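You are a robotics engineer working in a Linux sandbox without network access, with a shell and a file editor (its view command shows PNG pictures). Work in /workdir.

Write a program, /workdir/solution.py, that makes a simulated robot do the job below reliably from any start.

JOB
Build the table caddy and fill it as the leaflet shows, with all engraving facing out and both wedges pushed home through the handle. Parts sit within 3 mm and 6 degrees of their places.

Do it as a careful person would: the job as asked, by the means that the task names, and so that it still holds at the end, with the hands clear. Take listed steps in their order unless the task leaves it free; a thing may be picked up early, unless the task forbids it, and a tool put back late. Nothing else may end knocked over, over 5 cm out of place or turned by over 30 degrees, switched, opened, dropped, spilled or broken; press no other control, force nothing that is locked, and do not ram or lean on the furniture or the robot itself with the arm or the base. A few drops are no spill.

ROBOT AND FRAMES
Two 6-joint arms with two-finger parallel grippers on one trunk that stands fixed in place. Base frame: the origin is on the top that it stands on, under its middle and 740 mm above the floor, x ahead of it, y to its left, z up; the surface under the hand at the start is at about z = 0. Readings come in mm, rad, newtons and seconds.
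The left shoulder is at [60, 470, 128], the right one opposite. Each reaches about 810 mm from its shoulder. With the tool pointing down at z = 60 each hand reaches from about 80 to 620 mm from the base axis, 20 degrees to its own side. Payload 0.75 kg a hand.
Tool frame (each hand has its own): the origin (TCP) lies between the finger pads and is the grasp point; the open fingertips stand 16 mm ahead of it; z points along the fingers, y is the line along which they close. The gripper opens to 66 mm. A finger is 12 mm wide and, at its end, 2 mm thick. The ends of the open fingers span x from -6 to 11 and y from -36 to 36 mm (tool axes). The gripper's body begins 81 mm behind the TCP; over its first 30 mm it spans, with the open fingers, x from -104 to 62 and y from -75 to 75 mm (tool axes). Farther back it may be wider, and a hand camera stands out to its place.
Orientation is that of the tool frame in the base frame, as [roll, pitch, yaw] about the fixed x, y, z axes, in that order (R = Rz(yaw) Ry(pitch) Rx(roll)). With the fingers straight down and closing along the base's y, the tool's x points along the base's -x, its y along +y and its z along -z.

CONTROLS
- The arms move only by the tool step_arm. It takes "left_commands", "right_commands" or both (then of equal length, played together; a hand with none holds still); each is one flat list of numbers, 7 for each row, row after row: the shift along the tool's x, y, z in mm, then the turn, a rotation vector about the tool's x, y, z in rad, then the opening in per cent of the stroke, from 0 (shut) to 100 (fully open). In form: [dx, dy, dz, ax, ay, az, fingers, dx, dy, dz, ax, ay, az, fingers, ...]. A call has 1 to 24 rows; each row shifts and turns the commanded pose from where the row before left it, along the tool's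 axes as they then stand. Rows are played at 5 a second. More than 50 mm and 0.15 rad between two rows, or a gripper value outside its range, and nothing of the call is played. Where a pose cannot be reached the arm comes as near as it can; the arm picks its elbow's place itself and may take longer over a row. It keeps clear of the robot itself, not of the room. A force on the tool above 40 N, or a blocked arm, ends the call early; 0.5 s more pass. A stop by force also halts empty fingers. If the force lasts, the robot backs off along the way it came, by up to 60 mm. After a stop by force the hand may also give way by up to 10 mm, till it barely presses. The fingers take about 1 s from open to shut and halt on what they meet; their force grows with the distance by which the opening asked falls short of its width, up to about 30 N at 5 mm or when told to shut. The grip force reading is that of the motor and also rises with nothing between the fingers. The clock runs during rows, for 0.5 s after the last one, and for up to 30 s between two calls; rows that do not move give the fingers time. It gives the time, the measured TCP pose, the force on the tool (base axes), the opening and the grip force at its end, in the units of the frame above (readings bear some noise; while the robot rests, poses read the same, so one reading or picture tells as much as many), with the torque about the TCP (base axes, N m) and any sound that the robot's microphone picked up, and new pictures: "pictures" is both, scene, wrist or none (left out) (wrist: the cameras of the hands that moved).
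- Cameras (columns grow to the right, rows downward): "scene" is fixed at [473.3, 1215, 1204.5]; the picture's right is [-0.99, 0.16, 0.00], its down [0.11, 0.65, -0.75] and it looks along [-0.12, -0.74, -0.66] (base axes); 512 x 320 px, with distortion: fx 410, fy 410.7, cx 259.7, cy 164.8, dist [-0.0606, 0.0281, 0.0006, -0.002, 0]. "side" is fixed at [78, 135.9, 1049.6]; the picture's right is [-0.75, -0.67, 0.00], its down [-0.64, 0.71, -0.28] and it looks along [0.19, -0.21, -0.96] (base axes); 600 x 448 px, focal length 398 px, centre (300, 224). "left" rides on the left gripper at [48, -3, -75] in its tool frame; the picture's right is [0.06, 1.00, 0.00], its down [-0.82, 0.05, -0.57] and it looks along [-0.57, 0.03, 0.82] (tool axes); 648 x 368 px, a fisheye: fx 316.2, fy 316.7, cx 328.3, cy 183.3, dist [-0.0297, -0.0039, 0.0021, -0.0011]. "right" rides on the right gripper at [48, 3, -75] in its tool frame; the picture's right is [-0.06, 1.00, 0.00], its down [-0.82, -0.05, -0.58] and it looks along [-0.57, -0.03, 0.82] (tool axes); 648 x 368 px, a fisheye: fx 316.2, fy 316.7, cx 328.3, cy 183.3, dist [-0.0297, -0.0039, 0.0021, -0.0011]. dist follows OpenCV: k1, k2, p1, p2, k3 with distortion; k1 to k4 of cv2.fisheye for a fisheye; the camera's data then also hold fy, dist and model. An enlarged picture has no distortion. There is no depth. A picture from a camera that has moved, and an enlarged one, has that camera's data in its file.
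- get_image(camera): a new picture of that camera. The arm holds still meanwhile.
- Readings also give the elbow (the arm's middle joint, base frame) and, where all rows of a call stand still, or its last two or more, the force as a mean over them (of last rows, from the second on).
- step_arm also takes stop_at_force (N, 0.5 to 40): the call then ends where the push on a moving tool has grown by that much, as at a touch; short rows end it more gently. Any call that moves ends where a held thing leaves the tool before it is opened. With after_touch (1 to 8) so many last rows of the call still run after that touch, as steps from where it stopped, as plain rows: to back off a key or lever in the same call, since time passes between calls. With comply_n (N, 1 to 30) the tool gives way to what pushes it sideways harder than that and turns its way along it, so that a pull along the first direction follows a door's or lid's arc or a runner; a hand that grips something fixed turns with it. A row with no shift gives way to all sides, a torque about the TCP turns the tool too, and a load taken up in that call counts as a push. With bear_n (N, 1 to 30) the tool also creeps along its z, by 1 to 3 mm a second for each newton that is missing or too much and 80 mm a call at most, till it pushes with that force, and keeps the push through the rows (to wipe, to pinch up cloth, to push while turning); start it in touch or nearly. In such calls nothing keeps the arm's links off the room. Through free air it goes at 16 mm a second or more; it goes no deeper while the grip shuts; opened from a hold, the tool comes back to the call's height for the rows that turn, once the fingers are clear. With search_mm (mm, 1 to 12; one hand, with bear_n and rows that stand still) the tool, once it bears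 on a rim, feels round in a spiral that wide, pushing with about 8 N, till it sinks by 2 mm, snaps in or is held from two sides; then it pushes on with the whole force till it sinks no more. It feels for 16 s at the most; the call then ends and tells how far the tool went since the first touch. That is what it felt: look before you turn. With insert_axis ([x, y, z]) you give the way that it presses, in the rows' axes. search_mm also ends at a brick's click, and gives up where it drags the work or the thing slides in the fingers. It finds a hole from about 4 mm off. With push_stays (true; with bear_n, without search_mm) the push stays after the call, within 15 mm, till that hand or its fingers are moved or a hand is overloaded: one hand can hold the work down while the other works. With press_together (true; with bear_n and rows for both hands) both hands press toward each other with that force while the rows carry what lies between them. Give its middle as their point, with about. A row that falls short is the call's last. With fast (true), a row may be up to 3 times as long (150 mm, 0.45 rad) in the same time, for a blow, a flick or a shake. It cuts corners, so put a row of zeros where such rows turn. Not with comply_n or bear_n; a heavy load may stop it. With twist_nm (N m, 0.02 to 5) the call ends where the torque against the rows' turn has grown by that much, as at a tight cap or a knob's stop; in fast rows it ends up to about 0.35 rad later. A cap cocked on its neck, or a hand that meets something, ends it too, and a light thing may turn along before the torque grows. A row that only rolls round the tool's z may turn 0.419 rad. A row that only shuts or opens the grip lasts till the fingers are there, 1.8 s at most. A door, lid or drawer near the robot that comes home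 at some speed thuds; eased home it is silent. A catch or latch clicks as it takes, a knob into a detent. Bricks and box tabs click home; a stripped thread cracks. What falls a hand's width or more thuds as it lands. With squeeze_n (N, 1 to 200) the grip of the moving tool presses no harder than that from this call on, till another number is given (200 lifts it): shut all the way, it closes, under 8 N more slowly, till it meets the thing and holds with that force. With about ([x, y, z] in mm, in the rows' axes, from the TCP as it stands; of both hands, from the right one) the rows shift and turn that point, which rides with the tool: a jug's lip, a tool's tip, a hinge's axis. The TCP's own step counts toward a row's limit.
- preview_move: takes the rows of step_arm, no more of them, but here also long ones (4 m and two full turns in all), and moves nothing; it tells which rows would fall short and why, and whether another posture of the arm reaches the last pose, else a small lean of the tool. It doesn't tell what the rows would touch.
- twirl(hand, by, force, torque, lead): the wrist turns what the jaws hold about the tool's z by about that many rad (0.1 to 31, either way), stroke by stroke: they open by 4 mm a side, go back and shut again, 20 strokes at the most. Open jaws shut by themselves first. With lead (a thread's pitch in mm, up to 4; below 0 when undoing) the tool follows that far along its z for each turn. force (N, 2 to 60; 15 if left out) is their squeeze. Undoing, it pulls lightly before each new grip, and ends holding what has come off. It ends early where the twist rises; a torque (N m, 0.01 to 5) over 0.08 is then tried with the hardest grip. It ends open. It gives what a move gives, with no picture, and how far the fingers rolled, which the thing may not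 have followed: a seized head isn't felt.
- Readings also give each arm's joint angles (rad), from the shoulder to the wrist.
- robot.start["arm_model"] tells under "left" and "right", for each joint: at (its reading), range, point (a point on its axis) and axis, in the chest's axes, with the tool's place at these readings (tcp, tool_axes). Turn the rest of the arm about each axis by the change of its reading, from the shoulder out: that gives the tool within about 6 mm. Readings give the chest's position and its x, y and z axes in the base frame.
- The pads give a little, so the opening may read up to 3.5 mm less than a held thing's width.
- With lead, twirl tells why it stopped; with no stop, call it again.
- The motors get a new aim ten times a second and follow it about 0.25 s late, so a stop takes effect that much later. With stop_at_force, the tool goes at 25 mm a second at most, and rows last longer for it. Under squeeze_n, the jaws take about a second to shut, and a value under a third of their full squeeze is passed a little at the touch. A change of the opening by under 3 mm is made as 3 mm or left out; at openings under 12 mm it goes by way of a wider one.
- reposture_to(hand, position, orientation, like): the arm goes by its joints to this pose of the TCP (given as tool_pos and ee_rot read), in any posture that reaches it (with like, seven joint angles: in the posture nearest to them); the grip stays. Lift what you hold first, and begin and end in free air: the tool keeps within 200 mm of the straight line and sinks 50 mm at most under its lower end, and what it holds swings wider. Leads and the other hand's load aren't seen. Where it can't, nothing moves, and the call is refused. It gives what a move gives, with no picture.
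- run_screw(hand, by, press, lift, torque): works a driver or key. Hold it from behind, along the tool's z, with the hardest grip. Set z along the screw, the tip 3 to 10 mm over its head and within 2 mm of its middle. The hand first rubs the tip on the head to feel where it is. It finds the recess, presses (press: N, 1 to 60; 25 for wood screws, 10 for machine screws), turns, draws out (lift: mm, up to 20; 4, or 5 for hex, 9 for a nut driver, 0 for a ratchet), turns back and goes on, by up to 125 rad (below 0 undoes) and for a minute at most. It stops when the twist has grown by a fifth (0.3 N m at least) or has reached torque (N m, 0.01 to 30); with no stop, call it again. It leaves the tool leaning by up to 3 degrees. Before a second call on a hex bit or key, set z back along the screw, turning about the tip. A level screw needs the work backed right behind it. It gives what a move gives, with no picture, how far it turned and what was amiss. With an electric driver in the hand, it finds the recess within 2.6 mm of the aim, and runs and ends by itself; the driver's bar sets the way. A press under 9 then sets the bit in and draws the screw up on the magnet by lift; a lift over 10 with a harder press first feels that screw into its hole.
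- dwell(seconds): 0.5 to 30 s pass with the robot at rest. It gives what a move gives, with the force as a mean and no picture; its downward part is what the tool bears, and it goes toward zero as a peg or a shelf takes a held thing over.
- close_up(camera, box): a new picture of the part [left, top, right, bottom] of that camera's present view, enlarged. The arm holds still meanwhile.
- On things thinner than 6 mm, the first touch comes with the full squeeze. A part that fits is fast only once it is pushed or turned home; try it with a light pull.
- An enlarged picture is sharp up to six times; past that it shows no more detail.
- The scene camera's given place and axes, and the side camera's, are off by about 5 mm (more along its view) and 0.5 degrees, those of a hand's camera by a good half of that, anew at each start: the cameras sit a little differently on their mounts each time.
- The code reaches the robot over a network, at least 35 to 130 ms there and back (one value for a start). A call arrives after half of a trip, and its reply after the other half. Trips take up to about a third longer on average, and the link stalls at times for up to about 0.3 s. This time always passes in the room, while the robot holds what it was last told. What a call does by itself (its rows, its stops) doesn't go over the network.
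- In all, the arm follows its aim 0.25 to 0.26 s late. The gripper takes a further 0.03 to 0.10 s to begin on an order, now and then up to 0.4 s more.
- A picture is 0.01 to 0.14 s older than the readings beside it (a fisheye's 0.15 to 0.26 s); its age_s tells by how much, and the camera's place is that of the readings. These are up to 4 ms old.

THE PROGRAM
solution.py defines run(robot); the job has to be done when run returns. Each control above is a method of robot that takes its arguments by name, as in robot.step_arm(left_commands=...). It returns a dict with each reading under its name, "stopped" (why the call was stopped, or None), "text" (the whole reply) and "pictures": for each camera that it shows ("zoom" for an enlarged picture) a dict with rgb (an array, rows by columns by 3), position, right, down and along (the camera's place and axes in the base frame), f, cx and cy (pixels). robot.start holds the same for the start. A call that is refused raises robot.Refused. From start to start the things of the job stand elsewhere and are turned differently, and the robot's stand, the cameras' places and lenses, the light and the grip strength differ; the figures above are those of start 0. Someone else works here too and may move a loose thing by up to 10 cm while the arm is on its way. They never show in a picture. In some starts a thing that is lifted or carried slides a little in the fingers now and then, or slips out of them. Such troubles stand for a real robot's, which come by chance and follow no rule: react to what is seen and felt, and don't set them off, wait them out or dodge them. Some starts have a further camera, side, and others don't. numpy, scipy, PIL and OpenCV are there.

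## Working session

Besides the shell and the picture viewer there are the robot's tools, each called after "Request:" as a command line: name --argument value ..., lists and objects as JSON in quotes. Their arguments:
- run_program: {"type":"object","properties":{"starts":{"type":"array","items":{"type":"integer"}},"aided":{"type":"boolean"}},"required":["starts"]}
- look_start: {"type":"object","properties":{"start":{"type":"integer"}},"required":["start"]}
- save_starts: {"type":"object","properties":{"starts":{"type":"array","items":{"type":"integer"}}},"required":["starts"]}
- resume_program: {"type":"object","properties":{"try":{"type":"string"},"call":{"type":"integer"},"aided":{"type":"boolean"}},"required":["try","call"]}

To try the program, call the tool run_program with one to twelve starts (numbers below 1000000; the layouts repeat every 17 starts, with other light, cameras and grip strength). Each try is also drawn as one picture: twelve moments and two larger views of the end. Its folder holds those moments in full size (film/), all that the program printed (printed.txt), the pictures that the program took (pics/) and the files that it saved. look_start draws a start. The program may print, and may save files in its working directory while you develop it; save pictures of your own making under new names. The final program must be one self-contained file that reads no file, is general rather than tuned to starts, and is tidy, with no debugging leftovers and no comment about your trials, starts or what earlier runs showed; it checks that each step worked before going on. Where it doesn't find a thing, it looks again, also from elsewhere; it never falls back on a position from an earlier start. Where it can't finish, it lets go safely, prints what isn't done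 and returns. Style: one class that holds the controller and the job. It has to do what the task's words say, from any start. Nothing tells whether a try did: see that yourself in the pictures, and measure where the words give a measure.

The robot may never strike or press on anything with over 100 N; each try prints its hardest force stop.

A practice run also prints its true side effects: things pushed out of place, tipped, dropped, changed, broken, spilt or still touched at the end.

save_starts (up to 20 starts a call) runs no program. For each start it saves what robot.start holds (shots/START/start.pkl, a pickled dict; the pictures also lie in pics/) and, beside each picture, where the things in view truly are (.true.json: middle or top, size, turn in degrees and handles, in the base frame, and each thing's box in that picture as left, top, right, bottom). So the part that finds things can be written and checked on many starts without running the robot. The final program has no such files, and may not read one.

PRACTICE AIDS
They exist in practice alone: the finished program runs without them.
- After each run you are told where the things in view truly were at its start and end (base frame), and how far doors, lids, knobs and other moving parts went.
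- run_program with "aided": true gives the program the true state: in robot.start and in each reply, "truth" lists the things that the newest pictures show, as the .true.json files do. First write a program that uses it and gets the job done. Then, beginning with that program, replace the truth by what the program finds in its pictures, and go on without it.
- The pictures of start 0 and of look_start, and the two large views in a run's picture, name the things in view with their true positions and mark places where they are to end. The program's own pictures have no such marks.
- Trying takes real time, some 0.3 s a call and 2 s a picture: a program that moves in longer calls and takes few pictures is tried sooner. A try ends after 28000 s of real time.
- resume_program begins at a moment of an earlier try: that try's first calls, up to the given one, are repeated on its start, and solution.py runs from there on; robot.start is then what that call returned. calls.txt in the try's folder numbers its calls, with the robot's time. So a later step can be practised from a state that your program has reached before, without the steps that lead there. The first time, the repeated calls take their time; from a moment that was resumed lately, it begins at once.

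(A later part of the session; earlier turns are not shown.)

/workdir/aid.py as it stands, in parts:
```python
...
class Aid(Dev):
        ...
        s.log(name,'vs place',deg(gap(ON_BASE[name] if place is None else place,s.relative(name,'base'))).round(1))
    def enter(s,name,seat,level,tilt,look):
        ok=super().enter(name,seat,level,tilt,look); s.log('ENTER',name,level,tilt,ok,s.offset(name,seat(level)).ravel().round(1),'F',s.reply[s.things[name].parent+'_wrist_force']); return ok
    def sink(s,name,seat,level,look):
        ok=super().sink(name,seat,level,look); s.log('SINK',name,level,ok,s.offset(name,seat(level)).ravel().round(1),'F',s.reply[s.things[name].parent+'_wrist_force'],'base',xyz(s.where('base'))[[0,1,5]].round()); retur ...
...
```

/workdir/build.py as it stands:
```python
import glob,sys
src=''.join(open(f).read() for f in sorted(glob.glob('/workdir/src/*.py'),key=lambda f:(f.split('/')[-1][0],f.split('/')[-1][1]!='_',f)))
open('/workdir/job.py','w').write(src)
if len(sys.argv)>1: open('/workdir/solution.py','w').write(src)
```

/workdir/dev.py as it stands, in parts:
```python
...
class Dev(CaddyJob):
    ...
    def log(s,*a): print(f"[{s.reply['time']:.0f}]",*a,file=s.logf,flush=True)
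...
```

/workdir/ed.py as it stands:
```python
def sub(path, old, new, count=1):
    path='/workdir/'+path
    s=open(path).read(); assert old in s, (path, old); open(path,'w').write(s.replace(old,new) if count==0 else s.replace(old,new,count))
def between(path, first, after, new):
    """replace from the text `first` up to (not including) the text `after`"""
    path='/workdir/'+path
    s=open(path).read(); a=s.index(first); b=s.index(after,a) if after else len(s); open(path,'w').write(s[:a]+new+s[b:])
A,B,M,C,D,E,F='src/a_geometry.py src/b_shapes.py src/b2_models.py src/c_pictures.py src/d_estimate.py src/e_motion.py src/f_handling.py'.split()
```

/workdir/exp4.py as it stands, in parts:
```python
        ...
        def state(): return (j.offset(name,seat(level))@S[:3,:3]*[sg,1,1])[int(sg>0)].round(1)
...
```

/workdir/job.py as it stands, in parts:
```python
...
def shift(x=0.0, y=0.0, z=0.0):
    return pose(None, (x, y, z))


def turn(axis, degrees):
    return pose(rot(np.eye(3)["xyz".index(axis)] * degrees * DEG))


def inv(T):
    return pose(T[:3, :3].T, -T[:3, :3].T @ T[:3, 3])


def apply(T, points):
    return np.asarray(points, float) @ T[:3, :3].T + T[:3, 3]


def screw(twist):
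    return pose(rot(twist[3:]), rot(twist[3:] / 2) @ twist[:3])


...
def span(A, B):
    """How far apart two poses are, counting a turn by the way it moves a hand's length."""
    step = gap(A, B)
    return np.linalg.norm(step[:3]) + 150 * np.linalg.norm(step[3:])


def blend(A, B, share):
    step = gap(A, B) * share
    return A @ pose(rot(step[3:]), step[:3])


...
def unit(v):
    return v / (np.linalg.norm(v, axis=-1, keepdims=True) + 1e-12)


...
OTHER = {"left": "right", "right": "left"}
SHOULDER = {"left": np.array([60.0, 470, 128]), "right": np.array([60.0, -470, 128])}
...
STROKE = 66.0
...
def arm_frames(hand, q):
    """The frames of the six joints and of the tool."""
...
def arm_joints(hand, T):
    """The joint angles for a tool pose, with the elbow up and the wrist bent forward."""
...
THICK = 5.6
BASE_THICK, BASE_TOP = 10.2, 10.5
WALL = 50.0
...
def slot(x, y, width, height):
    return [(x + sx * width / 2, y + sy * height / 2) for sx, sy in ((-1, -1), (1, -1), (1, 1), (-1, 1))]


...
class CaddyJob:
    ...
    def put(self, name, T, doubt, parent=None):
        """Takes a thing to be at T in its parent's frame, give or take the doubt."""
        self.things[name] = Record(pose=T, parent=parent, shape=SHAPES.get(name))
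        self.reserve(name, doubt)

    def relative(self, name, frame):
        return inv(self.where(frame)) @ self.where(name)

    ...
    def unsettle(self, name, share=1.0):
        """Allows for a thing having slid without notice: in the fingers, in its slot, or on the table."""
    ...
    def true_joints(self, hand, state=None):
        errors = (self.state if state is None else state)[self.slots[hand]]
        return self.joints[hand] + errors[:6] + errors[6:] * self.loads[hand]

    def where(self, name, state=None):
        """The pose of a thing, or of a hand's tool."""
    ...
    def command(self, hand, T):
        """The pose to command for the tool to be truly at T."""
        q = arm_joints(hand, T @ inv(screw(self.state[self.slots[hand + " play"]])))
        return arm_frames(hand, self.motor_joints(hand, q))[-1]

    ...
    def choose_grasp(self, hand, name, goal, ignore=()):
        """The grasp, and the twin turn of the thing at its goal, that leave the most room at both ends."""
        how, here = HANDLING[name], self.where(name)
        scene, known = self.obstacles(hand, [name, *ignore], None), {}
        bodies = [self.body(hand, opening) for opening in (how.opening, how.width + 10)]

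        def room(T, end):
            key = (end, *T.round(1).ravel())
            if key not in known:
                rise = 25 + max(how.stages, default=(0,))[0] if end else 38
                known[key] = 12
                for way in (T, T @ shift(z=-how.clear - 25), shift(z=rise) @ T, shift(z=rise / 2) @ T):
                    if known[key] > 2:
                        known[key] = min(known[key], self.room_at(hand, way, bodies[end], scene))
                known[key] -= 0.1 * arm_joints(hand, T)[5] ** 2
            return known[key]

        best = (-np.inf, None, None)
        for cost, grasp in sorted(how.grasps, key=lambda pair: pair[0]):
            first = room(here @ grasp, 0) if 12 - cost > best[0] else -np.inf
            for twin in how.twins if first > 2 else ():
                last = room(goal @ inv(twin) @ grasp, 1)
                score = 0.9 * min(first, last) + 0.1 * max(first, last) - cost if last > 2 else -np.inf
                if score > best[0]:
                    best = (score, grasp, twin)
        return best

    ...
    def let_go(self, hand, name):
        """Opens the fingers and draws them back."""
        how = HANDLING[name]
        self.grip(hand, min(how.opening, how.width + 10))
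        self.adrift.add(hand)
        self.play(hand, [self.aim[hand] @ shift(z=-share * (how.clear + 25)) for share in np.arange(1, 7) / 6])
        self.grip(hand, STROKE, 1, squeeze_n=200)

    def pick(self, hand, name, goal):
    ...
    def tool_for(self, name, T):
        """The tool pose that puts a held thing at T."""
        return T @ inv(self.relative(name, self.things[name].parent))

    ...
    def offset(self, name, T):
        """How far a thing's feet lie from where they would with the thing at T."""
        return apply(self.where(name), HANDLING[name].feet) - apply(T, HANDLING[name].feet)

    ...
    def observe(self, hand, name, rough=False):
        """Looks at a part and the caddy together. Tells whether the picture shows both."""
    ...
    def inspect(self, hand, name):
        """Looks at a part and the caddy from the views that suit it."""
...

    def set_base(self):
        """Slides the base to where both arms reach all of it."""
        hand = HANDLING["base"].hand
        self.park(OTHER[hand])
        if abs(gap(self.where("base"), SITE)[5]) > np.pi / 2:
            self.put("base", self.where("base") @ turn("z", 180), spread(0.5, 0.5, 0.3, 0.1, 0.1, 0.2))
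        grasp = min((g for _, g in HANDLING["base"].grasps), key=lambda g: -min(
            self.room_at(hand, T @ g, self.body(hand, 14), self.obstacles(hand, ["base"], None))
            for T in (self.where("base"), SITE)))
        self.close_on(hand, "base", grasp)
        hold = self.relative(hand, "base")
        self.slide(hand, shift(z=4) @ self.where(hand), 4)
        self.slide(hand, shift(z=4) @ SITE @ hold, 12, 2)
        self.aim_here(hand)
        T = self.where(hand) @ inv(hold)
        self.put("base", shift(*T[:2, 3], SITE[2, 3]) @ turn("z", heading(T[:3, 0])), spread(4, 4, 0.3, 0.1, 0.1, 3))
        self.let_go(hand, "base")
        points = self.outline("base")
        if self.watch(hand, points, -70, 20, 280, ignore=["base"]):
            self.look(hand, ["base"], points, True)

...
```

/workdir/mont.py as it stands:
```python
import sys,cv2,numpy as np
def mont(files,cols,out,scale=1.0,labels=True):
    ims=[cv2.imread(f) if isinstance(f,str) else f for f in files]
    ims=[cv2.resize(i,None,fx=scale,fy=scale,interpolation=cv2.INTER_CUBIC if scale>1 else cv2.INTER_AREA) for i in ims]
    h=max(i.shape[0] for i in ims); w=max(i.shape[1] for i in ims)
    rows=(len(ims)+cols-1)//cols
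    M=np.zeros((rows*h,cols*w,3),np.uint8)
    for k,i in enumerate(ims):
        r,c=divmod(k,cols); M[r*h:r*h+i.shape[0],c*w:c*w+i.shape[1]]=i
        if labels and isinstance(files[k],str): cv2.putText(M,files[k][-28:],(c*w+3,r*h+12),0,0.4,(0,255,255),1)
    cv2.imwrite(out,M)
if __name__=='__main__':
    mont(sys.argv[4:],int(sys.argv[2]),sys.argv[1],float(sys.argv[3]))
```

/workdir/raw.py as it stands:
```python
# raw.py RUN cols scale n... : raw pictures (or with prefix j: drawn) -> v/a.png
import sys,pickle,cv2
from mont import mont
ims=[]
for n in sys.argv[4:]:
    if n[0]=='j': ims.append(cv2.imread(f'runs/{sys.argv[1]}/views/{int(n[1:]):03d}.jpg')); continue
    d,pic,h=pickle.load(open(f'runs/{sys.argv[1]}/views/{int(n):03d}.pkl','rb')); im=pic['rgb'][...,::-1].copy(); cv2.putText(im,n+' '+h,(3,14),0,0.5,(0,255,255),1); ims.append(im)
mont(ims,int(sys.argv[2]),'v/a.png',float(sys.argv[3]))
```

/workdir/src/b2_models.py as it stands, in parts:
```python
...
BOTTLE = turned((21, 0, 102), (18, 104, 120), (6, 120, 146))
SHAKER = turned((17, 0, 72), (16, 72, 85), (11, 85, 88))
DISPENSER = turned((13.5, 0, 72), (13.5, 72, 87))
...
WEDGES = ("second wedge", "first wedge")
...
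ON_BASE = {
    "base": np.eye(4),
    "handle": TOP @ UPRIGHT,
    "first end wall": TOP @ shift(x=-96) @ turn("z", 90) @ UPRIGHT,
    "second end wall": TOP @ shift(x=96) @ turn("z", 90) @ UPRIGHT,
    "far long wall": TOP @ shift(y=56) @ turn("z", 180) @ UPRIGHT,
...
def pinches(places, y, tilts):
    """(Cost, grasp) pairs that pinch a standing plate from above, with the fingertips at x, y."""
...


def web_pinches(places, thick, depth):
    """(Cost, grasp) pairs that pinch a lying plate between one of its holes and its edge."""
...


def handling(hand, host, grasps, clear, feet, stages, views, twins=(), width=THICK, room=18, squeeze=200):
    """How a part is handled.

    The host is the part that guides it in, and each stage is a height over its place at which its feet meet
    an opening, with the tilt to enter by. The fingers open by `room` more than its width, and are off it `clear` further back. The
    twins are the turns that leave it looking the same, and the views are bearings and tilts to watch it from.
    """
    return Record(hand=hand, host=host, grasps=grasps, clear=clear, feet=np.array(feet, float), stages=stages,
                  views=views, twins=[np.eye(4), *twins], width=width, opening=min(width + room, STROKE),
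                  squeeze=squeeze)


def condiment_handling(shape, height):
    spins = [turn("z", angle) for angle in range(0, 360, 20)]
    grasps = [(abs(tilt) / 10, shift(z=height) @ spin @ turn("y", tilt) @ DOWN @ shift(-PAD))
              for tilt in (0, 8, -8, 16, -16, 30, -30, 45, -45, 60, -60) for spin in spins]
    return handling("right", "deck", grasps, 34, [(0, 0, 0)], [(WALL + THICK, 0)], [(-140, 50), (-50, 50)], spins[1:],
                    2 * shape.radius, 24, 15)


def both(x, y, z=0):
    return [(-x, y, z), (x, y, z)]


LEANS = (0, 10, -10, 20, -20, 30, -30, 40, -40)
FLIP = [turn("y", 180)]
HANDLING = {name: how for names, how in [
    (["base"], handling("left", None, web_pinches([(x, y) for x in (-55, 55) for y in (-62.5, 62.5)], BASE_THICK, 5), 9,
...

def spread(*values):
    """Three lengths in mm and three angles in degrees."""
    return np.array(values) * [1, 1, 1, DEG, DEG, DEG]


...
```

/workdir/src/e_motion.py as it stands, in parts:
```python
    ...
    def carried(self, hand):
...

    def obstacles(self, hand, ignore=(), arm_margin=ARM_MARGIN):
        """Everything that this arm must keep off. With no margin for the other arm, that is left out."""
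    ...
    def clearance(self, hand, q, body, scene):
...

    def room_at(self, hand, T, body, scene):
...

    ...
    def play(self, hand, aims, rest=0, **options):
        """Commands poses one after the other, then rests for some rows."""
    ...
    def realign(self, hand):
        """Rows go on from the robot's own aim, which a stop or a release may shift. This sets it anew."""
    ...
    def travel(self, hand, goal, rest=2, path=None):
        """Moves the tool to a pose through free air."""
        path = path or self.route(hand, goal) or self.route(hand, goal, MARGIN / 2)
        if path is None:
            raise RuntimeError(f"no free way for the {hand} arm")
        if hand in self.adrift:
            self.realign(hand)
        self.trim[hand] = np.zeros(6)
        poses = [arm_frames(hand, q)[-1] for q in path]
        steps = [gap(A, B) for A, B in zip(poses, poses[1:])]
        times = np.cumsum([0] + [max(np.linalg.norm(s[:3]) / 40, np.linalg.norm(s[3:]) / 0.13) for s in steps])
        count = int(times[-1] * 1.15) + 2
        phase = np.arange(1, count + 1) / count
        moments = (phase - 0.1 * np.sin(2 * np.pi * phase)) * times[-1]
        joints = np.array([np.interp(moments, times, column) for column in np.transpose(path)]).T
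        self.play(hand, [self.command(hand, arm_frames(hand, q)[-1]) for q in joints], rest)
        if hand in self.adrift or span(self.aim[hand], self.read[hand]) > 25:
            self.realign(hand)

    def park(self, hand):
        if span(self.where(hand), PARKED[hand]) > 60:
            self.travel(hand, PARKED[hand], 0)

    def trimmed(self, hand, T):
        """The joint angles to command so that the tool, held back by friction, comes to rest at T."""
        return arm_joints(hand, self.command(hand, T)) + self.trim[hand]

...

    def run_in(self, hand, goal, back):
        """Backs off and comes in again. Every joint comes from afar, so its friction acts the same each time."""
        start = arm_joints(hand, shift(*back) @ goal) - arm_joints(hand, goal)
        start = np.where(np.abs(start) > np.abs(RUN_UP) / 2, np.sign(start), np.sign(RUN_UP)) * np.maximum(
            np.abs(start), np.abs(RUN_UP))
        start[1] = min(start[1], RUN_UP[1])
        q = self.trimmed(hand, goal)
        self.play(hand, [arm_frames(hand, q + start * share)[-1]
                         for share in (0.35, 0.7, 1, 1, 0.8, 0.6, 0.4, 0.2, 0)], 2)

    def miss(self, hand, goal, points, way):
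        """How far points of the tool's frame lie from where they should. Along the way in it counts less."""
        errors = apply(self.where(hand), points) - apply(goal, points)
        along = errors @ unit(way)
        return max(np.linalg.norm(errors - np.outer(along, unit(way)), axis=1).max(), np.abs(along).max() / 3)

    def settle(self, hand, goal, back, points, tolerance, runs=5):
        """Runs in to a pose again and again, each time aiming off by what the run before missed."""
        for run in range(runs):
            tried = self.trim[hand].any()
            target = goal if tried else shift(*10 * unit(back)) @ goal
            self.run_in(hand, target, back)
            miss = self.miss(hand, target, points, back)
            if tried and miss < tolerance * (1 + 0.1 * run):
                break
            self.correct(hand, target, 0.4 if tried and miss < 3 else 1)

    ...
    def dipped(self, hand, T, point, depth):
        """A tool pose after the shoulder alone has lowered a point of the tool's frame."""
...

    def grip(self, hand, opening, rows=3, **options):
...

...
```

```bash
cd /workdir && awk '/MARK held_second_end_wall/,/ENTER/' runs/032_start3/log.txt | sed 's/  */ /g' | cut -c1-190; echo; awk '/MARK held_near/,/SINK/' runs/032_start0/log.txt | sed 's/  */ /g' | cut -c1-190 | tail -22
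```

```text
[346] MARK held_second_end_wall call 200
[356] watch right (120, 50, 320) True got 119 49 324
[356] fit 65 left rough {'base': (0.89, 267), 'handle': (0.68, 12), 'first end wall': (1.0, 8), 'second end wall': (0.83, 66), 'plaque': (0.22, 27)} 0.27s
[356] fit 65 left rough {'base': (0.89, 266), 'handle': (0.68, 12), 'first end wall': (1.0, 8), 'second end wall': (0.83, 66), 'plaque': (0.32, 28)} 0.18s
[356] fit 65 left rough {'base': (0.89, 266), 'handle': (0.68, 12), 'first end wall': (1.0, 8), 'second end wall': (0.83, 66)} 0.16s
[356] fit 66 right rough {'base': (1.0, 271), 'handle': (0.98, 169), 'first end wall': (0.92, 116), 'second end wall': (0.97, 125), 'far long wall': (0.98, 22)} 0.32s
[362] watch right (60, 55, 320) True got 62 56 321
[362] fit 67 left {'base': (0.89, 264), 'handle': (0.84, 12), 'first end wall': (1.0, 8), 'second end wall': (0.83, 66), 'plaque': (0.22, 27)} 0.10s
[362] fit 67 left rough {'base': (0.88, 264), 'handle': (0.84, 12), 'first end wall': (1.0, 8), 'second end wall': (0.83, 66), 'plaque': (0.33, 27)} 0.29s
[362] fit 67 left {'base': (0.88, 264), 'handle': (0.84, 12), 'first end wall': (1.0, 8), 'second end wall': (0.83, 66)} 0.09s
[362] fit 68 right {'base': (0.99, 369), 'handle': (0.94, 164), 'second end wall': (0.95, 98), 'far long wall': (0.93, 106)} 0.13s
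[365] run left err [ 0.17 2. -3.65] [0.79 0.24 0.26] q [ 0.05 0.3 0.09 0.88 0.3 -1.1 ] F [0.9, -2.5, 2.6]
[365] miss 1.73
[368] run left err [ 0.9 -0.29 0. ] [-0.06 -0.17 0.06] q [ 0.05 0.04 -0.03 0.19 -0.15 -0.09] F [0.0, -0.3, 2.4]
[368] miss 1.14
[371] run left err [ 1.01 -0.19 0.91] [-0.29 -0.14 0.07] q [ 0.11 -0.12 0.09 -0.45 -0.24 0.56] F [-1.3, 0.0, 2.4]
[371] miss 1.12
[374] run left err [0.29 0.48 0.31] [-0.03 0.15 0.11] q [ 0.11 -0.1 0.08 -0.34 0.09 0.24] F [0.5, -0.6, 2.8]
[374] miss 0.62
[374] fit 69 left {'base': (0.97, 227), 'handle': (0.66, 21), 'second end wall': (0.83, 64), 'plaque': (0.34, 32)} 0.10s
[374] fit 69 left rough {'base': (0.97, 226), 'handle': (0.67, 19), 'second end wall': (0.83, 64), 'plaque': (0.35, 31)} 0.26s
[374] fit 69 left {'base': (0.97, 226), 'handle': (0.63, 19), 'second end wall': (0.83, 64)} 0.09s
[374] fit 70 right {'base': (0.99, 350), 'handle': (0.85, 164), 'second end wall': (0.95, 92), 'far long wall': (0.97, 91)} 0.14s
[374] miss 3.69
[377] run left err [0.46 0.49 0.99] [0.02 0.03 0.25] q [ 0.02 -0.21 0.03 0.67 0.07 -0.88] F [-0.7, -0.6, 1.7]
[377] miss 1.03
[380] run left err [ 0.9 -0.15 -0.56] [-0.1 0.12 -0.04] q [ 0.24 0.14 0.01 -1.22 0. 1.35] F [-0.2, -0.7, 2.5]
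[380] miss 0.91
[383] run left err [-0.41 -0.02 -0.71] [0.02 0.03 0.26] q [-0.16 0.07 0.08 0.32 -0.27 -0.63] F [0.5, -0.5, 2.5]
[383] miss 0.48
[383] fit 71 left {'base': (0.98, 225), 'handle': (0.1, 18), 'second end wall': (0.88, 66), 'plaque': (0.45, 31)} 0.10s
[383] fit 71 left rough {'base': (0.98, 224), 'handle': (0.1, 17), 'second end wall': (0.88, 66), 'plaque': (0.47, 30)} 0.26s
[383] fit 71 left {'base': (0.98, 225), 'second end wall': (0.88, 66), 'plaque': (0.45, 31)} 0.09s
[383] fit 71 left {'base': (0.98, 224), 'second end wall': (0.88, 66)} 0.07s
[383] fit 72 right {'base': (0.99, 354), 'handle': (0.04, 163), 'second end wall': (0.93, 92), 'far long wall': (0.89, 91)} 0.13s
[383] fit 72 right rough {'base': (0.99, 354), 'handle': (0.96, 153), 'second end wall': (0.93, 92), 'far long wall': (0.96, 95)} 0.32s
[383] miss 2.18
[387] run left err [-1.52 -0.02 0.1 ] [ 0.03 0. -0.09] q [-0.24 -0.05 0.03 0.35 -0.03 -0.47] F [0.7, -0.6, 1.3]
[387] miss 1.64
[390] run left err [ 0.81 -0.64 -0.66] [-0.09 0.05 -0.12] q [ 0.19 0.22 -0.09 -1.06 -0. 1.26] F [0.4, -1.0, 2.9]
[390] miss 1.19
[392] run left err [-0.22 0.41 -0.13] [ 0.09 -0.09 0.27] q [-0.18 -0.07 0.09 1.07 -0.19 -1.33] F [0.6, -0.3, 2.4]
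[392] miss 0.48
[392] fit 73 left {'base': (0.95, 226), 'handle': (0.0, 10), 'second end wall': (0.86, 66), 'plaque': (0.52, 31)} 0.10s
[392] fit 73 left rough {'base': (0.96, 226), 'handle': (0.0, 10), 'second end wall': (0.86, 66), 'plaque': (0.52, 31)} 0.26s
[392] fit 73 left {'base': (0.95, 226), 'second end wall': (0.86, 66), 'plaque': (0.52, 31)} 0.08s
[392] fit 73 left {'base': (0.97, 226), 'second end wall': (0.86, 66)} 0.07s
[392] fit 74 right {'base': (0.97, 355), 'handle': (0.02, 153), 'second end wall': (0.96, 93), 'far long wall': (0.86, 95)} 0.15s
[392] fit 74 right rough {'base': (0.97, 355), 'handle': (0.92, 159), 'second end wall': (0.96, 93), 'far long wall': (0.97, 91)} 0.29s
[392] miss 3.15
[403] fit 75 left rough {'base': (0.96, 242), 'handle': (0.57, 13), 'second end wall': (0.78, 64), 'plaque': (0.42, 31)} 0.26s
[403] fit 75 left rough {'base': (0.95, 242), 'handle': (0.64, 13), 'second end wall': (0.78, 64), 'plaque': (0.41, 32)} 0.18s
[403] fit 75 left rough {'base': (0.96, 242), 'handle': (0.64, 13), 'second end wall': (0.78, 64)} 0.15s
[403] fit 76 right rough {'base': (0.99, 350), 'handle': (0.95, 157), 'second end wall': (0.95, 92)} 0.27s
[403] ENTER second end wall 8 -6.5 False [-3.2 5.6 0.4 -2.3 6. 9.2] F [1.0, -2.7, 12.8]

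[455] ENTER near long wall 50.0 0.0 True [-3.9 0.7 -5.9 -3.8 0.4 -1.1] F [-0.6, 0.2, 3.4]
[459] fit 77 left rough {'base': (0.68, 84), 'handle': (1.0, 56), 'second end wall': (0.88, 8), 'near long wall': (0.5, 111)} 0.22s
[459] fit 77 left rough {'base': (0.71, 82), 'handle': (1.0, 56), 'second end wall': (0.88, 8), 'near long wall': (0.76, 106)} 0.13s
[459] fit 77 left rough {'base': (0.71, 82), 'handle': (1.0, 56), 'second end wall': (0.88, 8), 'near long wall': (0.76, 106)} 0.13s
[459] fit 78 right rough {'base': (0.96, 272), 'handle': (0.99, 195), 'first end wall': (0.97, 67), 'second end wall': (0.48, 72), 'near long wall': (0.89, 88)} 0.29s
[459] fit 78 right rough {'base': (0.96, 273), 'handle': (0.99, 193), 'first end wall': (0.97, 67), 'second end wall': (0.98, 70), 'near long wall': (0.89, 88)} 0.21s
[463] fit 79 left rough {'base': (0.45, 94), 'handle': (1.0, 68), 'near long wall': (0.26, 104)} 0.22s
[463] fit 79 left rough {'base': (0.45, 94), 'handle': (1.0, 68), 'near long wall': (0.42, 110)} 0.14s
[463] fit 79 left rough {'base': (0.45, 94), 'handle': (1.0, 68), 'near long wall': (0.25, 104)} 0.14s
[463] fit 79 left rough {'base': (0.45, 94), 'handle': (1.0, 68)} 0.11s
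[463] fit 79 left rough {'handle': (1.0, 68)} 0.07s
[463] fit 80 right rough {'base': (0.94, 282), 'handle': (0.99, 182), 'first end wall': (0.9, 67), 'second end wall': (0.98, 70), 'near long wall': (0.15, 105)} 0.27s
[463] fit 80 right rough {'base': (0.95, 237), 'handle': (0.99, 178), 'first end wall': (0.92, 64), 'second end wall': (0.98, 70), 'near long wall': (0.17, 75)} 0.20s
[463] fit 80 right rough {'base': (0.87, 282), 'handle': (0.99, 178), 'first end wall': (0.91, 65), 'second end wall': (0.98, 70)} 0.18s
[466] fit 81 left rough {'base': (0.5, 94), 'handle': (1.0, 67), 'near long wall': (0.24, 104)} 0.23s
[466] fit 81 left rough {'base': (0.5, 94), 'handle': (1.0, 67), 'near long wall': (0.42, 111)} 0.13s
[466] fit 81 left rough {'base': (0.5, 94), 'handle': (1.0, 67), 'near long wall': (0.25, 104)} 0.13s
[466] fit 81 left rough {'base': (0.5, 94), 'handle': (1.0, 67)} 0.09s
[466] fit 81 left rough {'handle': (1.0, 67)} 0.07s
[466] fit 82 right rough {'base': (0.95, 267), 'handle': (1.0, 181), 'first end wall': (0.97, 64), 'second end wall': (0.98, 70), 'near long wall': (0.21, 102)} 0.26s
[466] fit 82 right rough {'base': (0.96, 263), 'handle': (1.0, 184), 'first end wall': (0.94, 67), 'second end wall': (0.98, 70), 'near long wall': (0.89, 90)} 0.18s
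[466] SINK near long wall 16 False [-12.9 -3.3 -7.2 -9. -0.7 24.9] F [0.3, 2.9, 13.1] base [237. 15. 179.]
```

```bash
cd /workdir && python3 raw.py 032_start3 2 0.75 68 70 72 74
```

```text
(no output)
```

View /workdir/v/a.png

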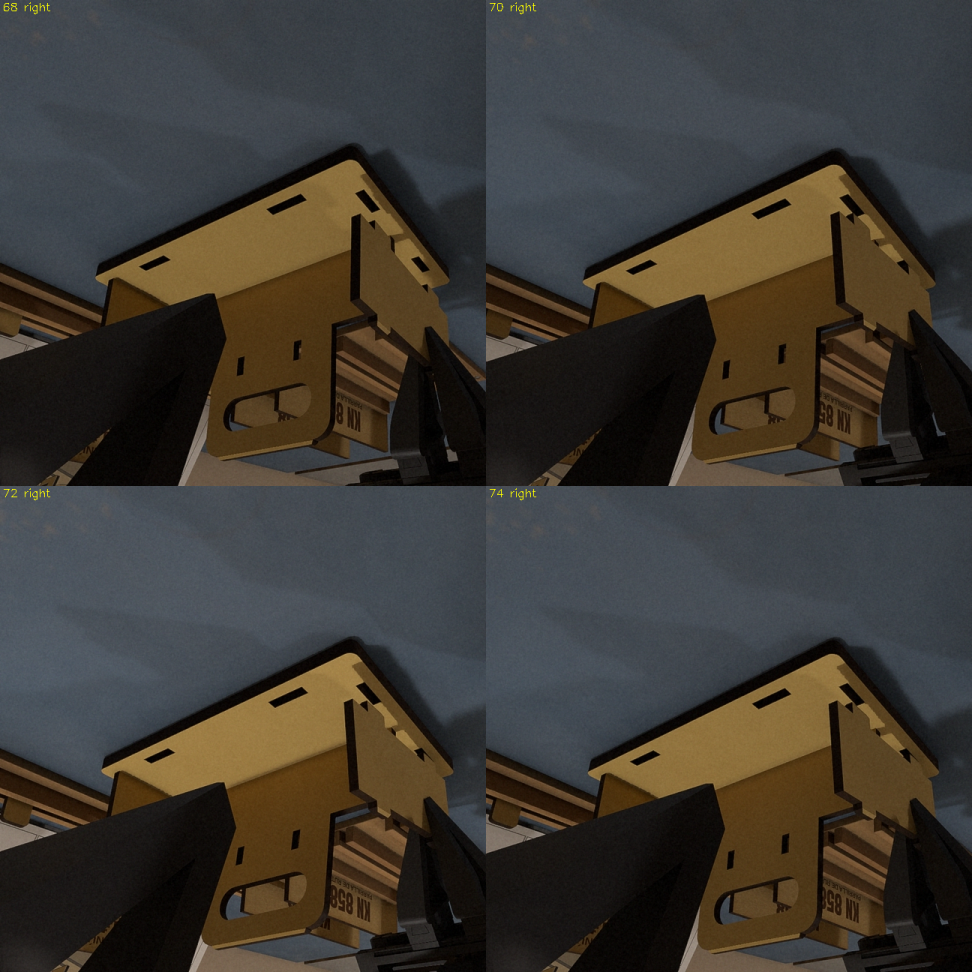

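```bash
cd /workdir && awk '/MARK held_near/,/ENTER/' runs/032_start0/log.txt | sed 's/  */ /g; s/ long wall//g; s/ end wall//g' | cut -c1-150 | tail -32;  python3 raw.py 032_start0 2 0.7 j73 j74 j75 j76
```

```text
[424] MARK held_near_long_wall call 222
[434] watch right (100, 25, 320) True got 105 31 349
[434] fit 69 left rough {'base': (0.96, 20), 'handle': (0.82, 37), 'near': (0.96, 90)} 0.24s
[434] fit 70 right rough {'base': (0.89, 190), 'handle': (0.95, 134), 'first': (0.97, 117), 'second': (0.98, 128), 'near': (1.0, 143)} 0.29s
[437] watch right (150, 35, 320) True got 118 42 353
[437] fit 71 left {'base': (0.96, 20), 'handle': (0.89, 36), 'near': (0.97, 92)} 0.07s
[437] fit 72 right {'base': (0.97, 315), 'handle': (0.99, 201), 'first': (0.97, 67), 'second': (0.98, 74), 'near': (0.99, 201)} 0.13s
[440] run left err [ 1.57 1.5 -3.52] [0.44 0.44 0.17] q [ 0.37 0.4 0.08 -0.23 0.09 0.25] F [1.1, -0.9, 2.1]
[440] miss 2.06
[443] run left err [-2. 0.65 -0.23] [-0.05 -0.22 -0.26] q [-0.29 -0.33 0.54 0.2 -0.34 -0.09] F [0.4, 0.2, 2.0]
[443] miss 1.89
[446] run left err [ 1.45 0.12 -0.61] [-0.03 -0.07 -0.27] q [ 0.16 0.08 0.01 0.04 -0.15 0.42] F [1.0, -0.8, 2.0]
[446] miss 1.6
[449] run left err [ 1.37 0.43 -0.22] [-0.02 0.16 -0.04] q [ 0.26 0.07 -0.06 -0.17 0.03 0.35] F [0.8, -1.5, 1.2]
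[449] miss 1.27
[452] run left err [-0.57 -0.26 0.09] [-0.09 0.07 0.07] q [-0.04 -0.04 0.04 -0.1 -0.05 -0.09] F [1.8, -1.6, 1.9]
[452] miss 0.78
[452] fit 73 left {'base': (1.0, 65), 'handle': (1.0, 39), 'near': (0.99, 92)} 0.09s
[452] fit 74 right {'base': (0.96, 315), 'handle': (0.99, 201), 'first': (0.99, 67), 'second': (0.98, 76), 'near': (0.92, 165)} 0.13s
[452] miss 0.8
[455] fit 75 left rough {'base': (0.73, 49), 'handle': (0.9, 41), 'near': (0.99, 92)} 0.23s
[455] fit 75 left rough {'base': (0.73, 49), 'handle': (0.9, 41), 'near': (0.99, 92)} 0.15s
[455] fit 76 right rough {'base': (0.96, 315), 'handle': (0.99, 201), 'first': (0.96, 67), 'second': (0.5, 76), 'near': (0.88, 127)} 0.29s
[455] fit 76 right rough {'base': (0.96, 315), 'handle': (0.99, 201), 'first': (0.96, 67), 'second': (0.98, 73), 'near': (0.88, 127)} 0.18s
[455] ENTER near 50.0 0.0 True [-3.9 0.7 -5.9 -3.8 0.4 -1.1] F [-0.6, 0.2, 3.4]
```

View /workdir/v/a.png

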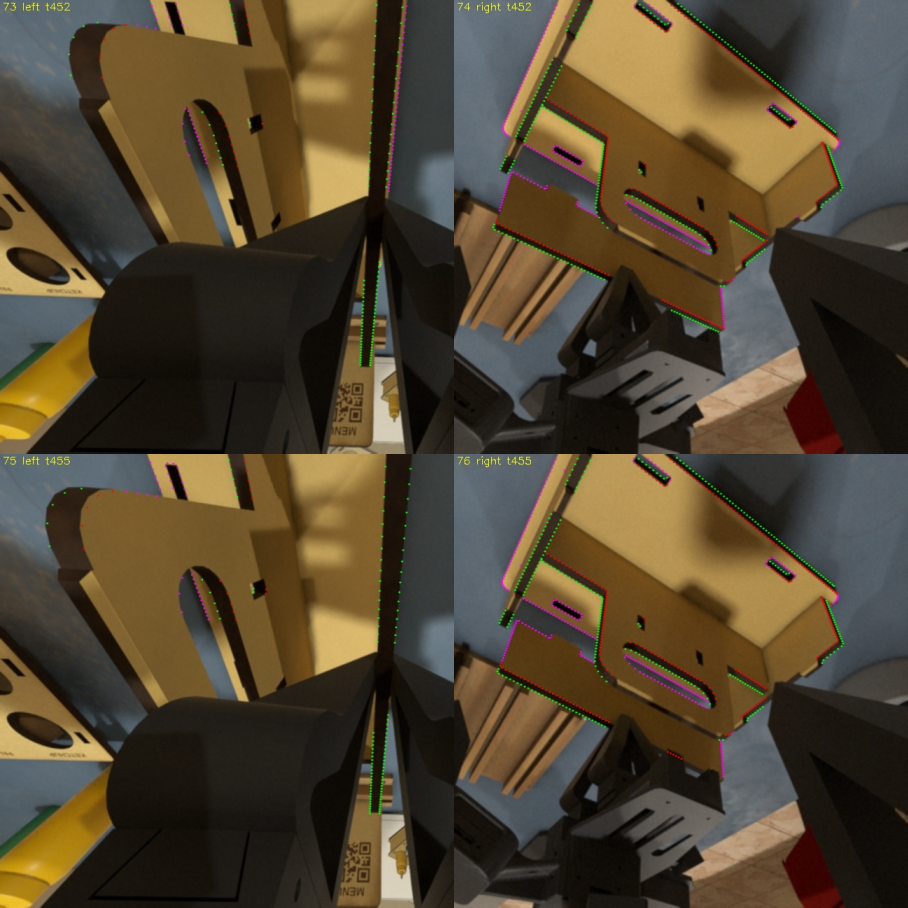

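```bash
cd /workdir && python3 - <<'EOF'
from ed import *
between(M,'def handling(','def condiment_handling','''def gate(level, corner=(0, 0), tilt=0.0, inset=0.0, depth=0.3, play=0.6):
    """An opening that a part meets at a level over its place.

    The part is tilted for a corner to lead. That corner is set in by `inset`, dipped by `depth`, and slid to
    the opening's end, which lies at most `play` beyond.
    """
    return Record(level=level, corner=corner, tilt=tilt, inset=inset, depth=depth, play=play)


def handling(hand, host, grasps, clear, feet, gates, views, twins=(), width=THICK, room=18, squeeze=200):
    """How a part is handled.

    The host is the part that guides it in. The fingers open by `room` more than its width, and are off it
    `clear` further back. The views are bearings and tilts to watch it from, and the twins are the turns that
    leave it looking the same.
    """
    return Record(hand=hand, host=host, grasps=grasps, clear=clear, feet=np.array(feet, float), gates=gates,
                  views=views, twins=[np.eye(4), *twins], width=width, opening=min(width + room, STROKE),
                  squeeze=squeeze)


''')
sub(M,'[(WALL + THICK, 0)]','[gate(WALL + THICK)]')
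between(M,'HANDLING = {','def spread(','''END_GATES = [gate(8, (44, -8), 6.5, 1.8, 1.9)]
LONG_GATES = [gate(WALL, (92.45, 0), 3, 3.5, 5, 1.8), gate(8, (67, -8), 2, 0.7, 0.9)]
HANDLING = {name: how for names, how in [
    (["base"], handling("left", None, web_pinches(itertools.product((-55, 55), (-62.5, 62.5)), BASE_THICK, 5), 9,
                        both(0, 0), [], [], [turn("z", 180)], 7, 5.5)),
    (["handle"], handling("left", "base", pinches([0], 105, LEANS), 24, both(67, -8),
                          [gate(8, (67, -8), 6.5, 1.8, 1.9)], [(60, 55), (145, 55)], FLIP)),
    (["first end wall"], handling("left", "base", pinches([-20, 20], 30, LEANS), 30, both(44, -8), END_GATES,
                                  [(150, 55), (120, 50)], FLIP)),
    (["second end wall"], handling("left", "base", pinches([-20, 20], 30, LEANS), 30, both(44, -8), END_GATES,
                                   [(120, 50), (60, 55)], FLIP)),
    (["far long wall"], handling("left", "base", pinches([0], 38, LEANS), 16, both(67, -8), LONG_GATES,
                                 [(60, 55), (145, 55)])),
    (["near long wall"], handling("left", "base", pinches([0], 38, LEANS), 16, both(67, -8), LONG_GATES,
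                                  [(100, 25), (150, 35)])),
    (["deck"], handling("right", "handle", web_pinches([(0, 58.2)], THICK, THICK + 1.5), 12, both(40, 0, -THICK / 2),
                        [gate(125 - WALL)], [(-120, 55), (-35, 55)], [], 15.5, 12)),
    (WEDGES, handling("left", "handle", pinches([-7], 23, (45, 50, 40, 55)), 18, [(20, 0, 0), (20, 11, 0)], [],
                      [(150, 35), (170, 45)])),
    (["plaque"], handling("left", "deck", pinches([0], 88, LEANS), 28, both(27.5, 0),
                          [gate(WALL + THICK, (27.5, 0), 4, 1.8, 2.5, 1.0)], [(120, 35), (165, 45)])),
    (["salt", "pepper"], condiment_handling(SHAKER, 82)),
    (["toothpicks"], condiment_handling(DISPENSER, 82)),
    (["ketchup", "mustard"], condiment_handling(BOTTLE, 93)),
] for name in names}


''')
sub(F,'''        bodies = [self.body(hand, opening) for opening in (how.opening, how.width + 10)]
''','''        wide, *bodies = [self.body(hand, opening) for opening in (STROKE, how.opening, how.width + 10)]
''')
between(F,'                rise = 25 +','            return known[key]','''                rise = 25 + how.gates[0].level if end and how.gates else 38
                known[key] = 12
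                for body, way in [(bodies[end], shift(z=rise * share) @ T) for share in (0, 1, 0.5)] + [
                        (bodies[end] if end else wide, T @ shift(z=-how.clear - 25))]:
                    if known[key] > 2:
                        known[key] = min(known[key], self.room_at(hand, way, body, scene))
                known[key] -= 0.1 * arm_joints(hand, T)[5] ** 2
''')
sub(F,'''        self.grip(hand, STROKE, 1, squeeze_n=200)
''','''        self.open_wide(hand)
''')
sub(E,'''        if hand in self.adrift or span(self.aim[hand], self.read[hand]) > 25:
            self.realign(hand)
''','''        if hand in self.adrift or span(self.aim[hand], self.read[hand]) > 25:
            self.realign(hand)
        self.open_wide(hand)

    def open_wide(self, hand):
        """Takes empty fingers out of the camera's view, if they have the room."""
        if self.opening[hand] < STROKE and not self.carried(hand) and self.clearance(
                hand, self.true_joints(hand), self.body(hand, STROKE), self.obstacles(hand)) > 8:
            self.grip(hand, STROKE, 3, squeeze_n=200)
''')
sub(E,'''    def run_in(self''','''    def ease(self, hand, goal, strain=7.0):
        """Moves the tool to a pose bit by bit, and gives up where it is held back by more than the strain."""
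        start, end = self.aim[hand], arm_frames(hand, self.trimmed(hand, goal))[-1]
        way, count = unit((end - start)[:3, 3]), int(span(start, end) / 7) + 1
        for k in range(count):
            self.play(hand, [blend(start, end, (k + share) / count) for share in (0.5, 1)], k == count - 1)
            if (blend(self.untrimmed(hand, start), goal, (k + 1) / count) - self.where(hand))[:3, 3] @ way > strain:
                return False
        return True

    def untrimmed(self, hand, aim):
        """Where the tool comes to rest in free air for an aim."""
        q, errors = arm_joints(hand, aim) - self.trim[hand], self.state[self.slots[hand]]
        T = arm_frames(hand, q + errors[:6] + errors[6:] * self.loads[hand])[-1]
        return T @ screw(self.state[self.slots[hand + " play"]])

    def run_in(self''')
between(F,'    def enter(','    def set_base','''    def outward(self, name):
        """The level direction from the caddy's middle to a part's place."""
        return self.where("base")[:3, :3] @ unit(ON_BASE[name][:3, 3] * [1, 1, 0])

    def enter(self, name, seat, gate, side, look):
        """Gets a held thing into an opening, with the corner on one side leading.

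        A tab has next to no play along its slot. So the plate is tilted till one corner leads, that corner is
        dipped in, and the plate is slid to the slot's end, where it drops.
        """
        hand, feet = self.things[name].parent, HANDLING[name].feet
        low = np.array([side * gate.corner[0], gate.corner[1], 0]) if gate.tilt else feet.mean(0)
        lean = shift(-side * gate.inset) @ shift(*low) @ turn("z", -side * gate.tilt) @ shift(*-low)
        onward = side * seat(0)[:3, 0]

        def hover():
            entry, foot = self.tool_for(name, seat(gate.level - 1) @ lean), apply(self.relative(name, hand), low)
            above = self.dipped(hand, entry, foot, -4)
            back = 18 * unit(apply(above, foot) - apply(entry, foot)) + 7 * self.outward(name)
            return above, back, apply(self.relative(name, hand), feet)

        def lead():
            return apply(self.where(name), low) - apply(seat(gate.level), low)

        def dip(depth):
            foot = apply(self.relative(name, hand), low)
            self.play(hand, [self.dipped(hand, self.aim[hand], foot, depth * share) for share in (0.4, 0.7, 1)], 1)

        for _ in range(3):
            self.settle(hand, *hover(), 0.65, 6)
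            look()
            if self.miss(hand, *hover()) < 0.85:
                break
        for _ in range(3):
            if lead()[2] + gate.depth > 0.6:
                dip(lead()[2] + gate.depth)
        for _ in range(6):
            if gate.tilt and lead()[2] > -gate.depth - 1.3 and lead() @ onward < gate.play:
                self.play(hand, [shift(*step * onward) @ self.aim[hand] for step in (1.5, 3)])
        if lead()[2] > -gate.depth - 1.3:
            dip(5)
        look(True)
        return lead()[2] < -max(gate.depth + 0.4, 1.8)

    def sink(self, name, seat, level, look):
        """Lowers a thing that has entered its opening, and tells whether it got down to a level."""
        for push in (1, 3):
            free = self.ease(self.things[name].parent, self.tool_for(name, seat(level - push)))
            look(True)
            if not free or self.offset(name, seat(level))[:, 2].max() < (3 if level else 1.5):
                break
        return self.offset(name, seat(level))[:, 2].max() < (6 if level else 3)

    def lower(self, name, seat, gates, look):
        """Brings a held thing down through its openings, till it stands on its seat."""
        hand = self.things[name].parent
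        side = np.sign(seat(0)[:3, 0] @ (SHOULDER[hand] - seat(0)[:3, 3]))
        for gate, level in zip(gates, [below.level + 8 for below in gates[1:]] + [0]):
            if not any(self.enter(name, seat, gate, side * (-1) ** attempt, look) and self.sink(name, seat, level, look)
                       for attempt in range(10)):
                raise RuntimeError(f"the {name} doesn't go in")

    def set_in(self, name):
        """Puts a held part into the caddy from above."""
        hand, how = self.things[name].parent, HANDLING[name]

        def seat(level):
            upward = self.where(how.host) @ inv(ON_BASE[how.host])
            return shift(*level * upward[:3, 2]) @ self.seat(name)

        def look(touched=False):
            for loose in (name, "base") if touched else ():
                self.unsettle(loose, 0.35)
            self.observe(OTHER[hand], name, touched)

        aside = 15 * self.outward(name) * (how.gates[0].level < WALL)
        self.travel(hand, self.tool_for(name, shift(*aside) @ seat(how.gates[0].level + 25)))
        if not self.inspect(OTHER[hand], name):
            raise RuntimeError(f"the {name} isn't seen in the hand")
        self.lower(name, seat, how.gates, look)
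        self.let_go(hand, name)
        self.put(name, ON_BASE[name], np.zeros(6), "base")
        self.unsettle(name)
        look(True)

''')
sub(E,'def miss(self, hand, goal, points, way):','def miss(self, hand, goal, back, points):')
between(E,'        """How far points of the tool','    def settle','''        """How far points of the tool's frame lie from where they should. Along the way back it counts less."""
        errors = apply(self.where(hand), points) - apply(goal, points)
        along = errors @ unit(back)
        return max(np.linalg.norm(errors - np.outer(along, unit(back)), axis=1).max(), np.abs(along).max() / 3)

''')
sub(E,'self.miss(hand, target, points, back)','self.miss(hand, target, back, points)')
between('aid.py','    def enter(','    def sink','''    def enter(s,name,seat,gate,side,look):
        ok=super().enter(name,seat,gate,side,look); s.log('ENTER',name,gate.level,gate.tilt*side,ok,s.offset(name,seat(gate.level)).ravel().round(1),'F',s.reply[s.things[name].parent+'_wrist_force']); return ok
''')
EOF
python3 build.py; grep -n "def miss" -A6 src/e_motion.py
```

```text
209:    def miss(self, hand, goal, back, points):
210-        """How far points of the tool's frame lie from where they should. Along the way back it counts less."""
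211-        errors = apply(self.where(hand), points) - apply(goal, points)
212-        along = errors @ unit(back)
213-        return max(np.linalg.norm(errors - np.outer(along, unit(back)), axis=1).max(), np.abs(along).max() / 3)
214-
215-    def settle(self, hand, goal, back, points, tolerance, runs=5):
```

```bash
cd /workdir && python3 - <<'EOF'
from ed import *
between(E,'        way, count = unit((end - start)','    def run_in(','''        way, count = unit((end - start)[:3, 3]), int(span(start, end) / 7) + 1
        strain += (end - self.command(hand, goal))[:3, 3] @ way
        for k in range(count):
            self.play(hand, [blend(start, end, (k + share) / count) for share in (0.5, 1)], k == count - 1)
            if (self.aim[hand] - self.read[hand])[:3, 3] @ way > strain:
                return False
        return True

''')
EOF
python3 build.py
```

```text
(no output)
```

Request:
run_program --starts '[0,3,14]' --aided true

```text
start 0: the program ran to its end; ended at 273 s after 144 calls; force stops 0; side effects: tc end1 is still touched; picture: runs/033_start0/film.png
truly, at the start (base frame, mm): caddy base middle [244.0, -34.0, 5.0], turned 148.0 degrees; caddy end wall middle [240.0, 245.0, 40.0], turned -90.0 degrees; engraved caddy wall middle [350.0, 245.0, 37.0], turned -90.0 degrees; caddy end wall middle [295.0, 245.0, 40.0], turned -90.0 degrees; engraved caddy wall middle [405.0, 245.0, 37.0], turned -90.0 degrees; caddy handle middle [460.0, 245.0, 75.0], turned -90.0 degrees; ketchup bottle middle [156.0, -211.0, 73.0], turned -103.0 degrees; mustard bottle middle [430.0, -214.0, 73.0], turned -83.0 degrees; salt shaker middle [242.0, -450.0, 44.0], turned 36.0 degrees; pepper shaker middle [558.0, -278.0, 44.0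], turned 161.0 degrees; toothpick dispenser middle [518.0, -362.0, 44.0], turned -139.0 degrees; caddy deck middle [315.0, -290.0, 23.0], turned -90.0 degrees; caddy wedge middle [445.0, -102.0, 24.0], turned -90.0 degrees; menu plaque middle [445.0, 50.0, 64.0], turned -90.0 degrees; caddy leaflet middle [600.0, 28.0, 133.0], turned -91.0 degrees
truly, at the end (base frame, mm): caddy base middle [228.0, 14.0, 5.0], turned -179.0 degrees; caddy end wall middle [324.0, 16.0, 34.0], turned -89.0 degrees; engraved caddy wall middle [350.0, 245.0, 37.0], turned -90.0 degrees; caddy end wall middle [289.0, 247.0, 68.0], turned -90.0 degrees; engraved caddy wall middle [405.0, 245.0, 37.0], turned -90.0 degrees; caddy handle middle [228.0, 14.0, 69.0], turned 1.0 degrees; ketchup bottle middle [156.0, -211.0, 73.0], turned -103.0 degrees; mustard bottle middle [430.0, -214.0, 73.0], turned -83.0 degrees; salt shaker middle [242.0, -450.0, 44.0], turned 36.0 degrees; pepper shaker middle [558.0, -278.0, 44.0], turned 161.0 degrees; toothpick dispenser middle [518.0, -362.0, 44.0], turned -139.0 degrees; caddy deck middle [315.0, -290.0, 23.0], turned -90.0 degrees; caddy wedge middle [445.0, -37.0, 24.0], turned -90.0 degrees; caddy wedge middle [445.0, -102.0, 24.0], turned -90.0 degrees; menu plaque middle [445.0, 50.0, 64.0], turned -90.0 degrees; caddy leaflet middle [600.0, 28.0, 133.0], turned -91.0 degrees

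start 3: the program ran to its end; ended at 829 s after 499 calls; force stops 0; side effects: none; picture: runs/033_start3/film.png
truly, at the start (base frame, mm): caddy base middle [194.0, -79.0, 5.0], turned -29.0 degrees; caddy end wall middle [190.0, 195.0, 40.0], turned -90.0 degrees; engraved caddy wall middle [300.0, 195.0, 37.0], turned -90.0 degrees; caddy end wall middle [245.0, 195.0, 40.0], turned -90.0 degrees; engraved caddy wall middle [355.0, 195.0, 37.0], turned -90.0 degrees; caddy handle middle [410.0, 195.0, 75.0], turned -90.0 degrees; ketchup bottle middle [201.0, -594.0, 73.0], turned -132.0 degrees; mustard bottle middle [383.0, -552.0, 73.0], turned 131.0 degrees; salt shaker middle [566.0, -514.0, 44.0], turned 27.0 degrees; pepper shaker middle [414.0, -239.0, 44.0], turned 66.0 degrees; toothpick dispenser middle [531.0, -310.0, 44.0], turned -9.0 degrees; caddy deck middle [265.0, -340.0, 23.0], turned -90.0 degrees; caddy wedge middle [395.0, -87.0, 24.0], turned -90.0 degrees; caddy wedge middle [395.0, -152.0, 24.0], turned -90.0 degrees; menu plaque middle [395.0, 0.0, 64.0], turned -90.0 degrees; folded orange t-shirt middle [279.0, 833.0, 52.0], turned -90.0 degrees
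truly, at the end (base frame, mm): caddy base middle [212.0, 20.0, 5.0], turned 2.0 degrees; caddy end wall middle [308.0, 22.0, 34.0], turned -88.0 degrees; engraved caddy wall middle [213.0, -36.0, 31.0], turned 2.0 degrees; caddy end wall middle [116.0, 17.0, 34.0], turned -88.0 degrees; engraved caddy wall middle [210.0, 76.0, 31.0], turned -179.0 degrees; caddy handle middle [212.0, 20.0, 69.0], turned 1.0 degrees; ketchup bottle middle [201.0, -594.0, 73.0], turned -132.0 degrees; mustard bottle middle [383.0, -552.0, 73.0], turned 131.0 degrees; salt shaker middle [566.0, -514.0, 44.0], turned 27.0 degrees; pepper shaker middle [414.0, -239.0, 44.0], turned 66.0 degrees; toothpick dispenser middle [531.0, -310.0, 44.0], turned -9.0 degrees; caddy deck middle [212.0, 20.0, 63.0], turned -178.0 degrees; caddy wedge middle [395.0, -87.0, 24.0], turned -90.0 degrees; caddy wedge middle [395.0, -152.0, 24.0], turned -90.0 degrees; menu plaque middle [395.0, 0.0, 64.0], turned -90.0 degrees; caddy leaflet middle [559.0, -31.0, 133.0], turned -89.0 degrees

start 14: the program ran to its end; ended at 116 s after 53 calls; force stops 0; side effects: none; picture: runs/033_start14/film.png
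truly, at the start (base frame, mm): caddy base middle [205.0, -32.0, 5.0], turned -122.0 degrees; caddy end wall middle [240.0, 245.0, 40.0], turned -90.0 degrees; engraved caddy wall middle [350.0, 245.0, 37.0], turned -90.0 degrees; caddy end wall middle [295.0, 245.0, 40.0], turned -90.0 degrees; engraved caddy wall middle [405.0, 245.0, 37.0], turned -90.0 degrees; caddy handle middle [460.0, 245.0, 75.0], turned -90.0 degrees; ketchup bottle middle [599.0, -408.0, 73.0], turned -123.0 degrees; mustard bottle middle [427.0, -210.0, 73.0], turned 170.0 degrees; salt shaker middle [516.0, -280.0, 44.0], turned -1.0 degrees; pepper shaker middle [292.0, -569.0, 44.0], turned 107.0 degrees; toothpick dispenser middle [267.0, -444.0, 44.0], turned -74.0 degrees; caddy deck middle [315.0, -290.0, 23.0], turned -90.0 degrees; caddy wedge middle [445.0, -37.0, 24.0], turned -90.0 degrees; caddy wedge middle [445.0, -102.0, 24.0], turned -90.0 degrees; menu plaque middle [445.0, 50.0, 64.0], turned -90.0 degrees; caddy leaflet middle [593.0, 41.0, 133.0], turned -95.0 degrees
truly, at the end (base frame, mm): caddy base middle [226.0, 15.0, 5.0], turned -178.0 degrees; caddy end wall middle [240.0, 245.0, 40.0], turned -90.0 degrees; engraved caddy wall middle [350.0, 245.0, 37.0], turned -90.0 degrees; caddy end wall middle [295.0, 245.0, 40.0], turned -90.0 degrees; engraved caddy wall middle [405.0, 245.0, 37.0], turned -90.0 degrees; caddy handle middle [263.0, -10.0, 13.0], turned -14.0 degrees; ketchup bottle middle [599.0, -408.0, 73.0], turned -123.0 degrees; mustard bottle middle [427.0, -210.0, 73.0], turned 170.0 degrees; salt shaker middle [516.0, -280.0, 44.0], turned -1.0 degrees; pepper shaker middle [292.0, -569.0, 44.0], turned 107.0 degrees; toothpick dispenser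 middle [267.0, -444.0, 44.0], turned -74.0 degrees; caddy deck middle [315.0, -290.0, 23.0], turned -90.0 degrees; caddy wedge middle [445.0, -37.0, 24.0], turned -90.0 degrees; caddy wedge middle [445.0, -102.0, 24.0], turned -90.0 degrees; menu plaque middle [445.0, 50.0, 64.0], turned -90.0 degrees; caddy leaflet middle [593.0, 41.0, 133.0], turned -95.0 degrees
```

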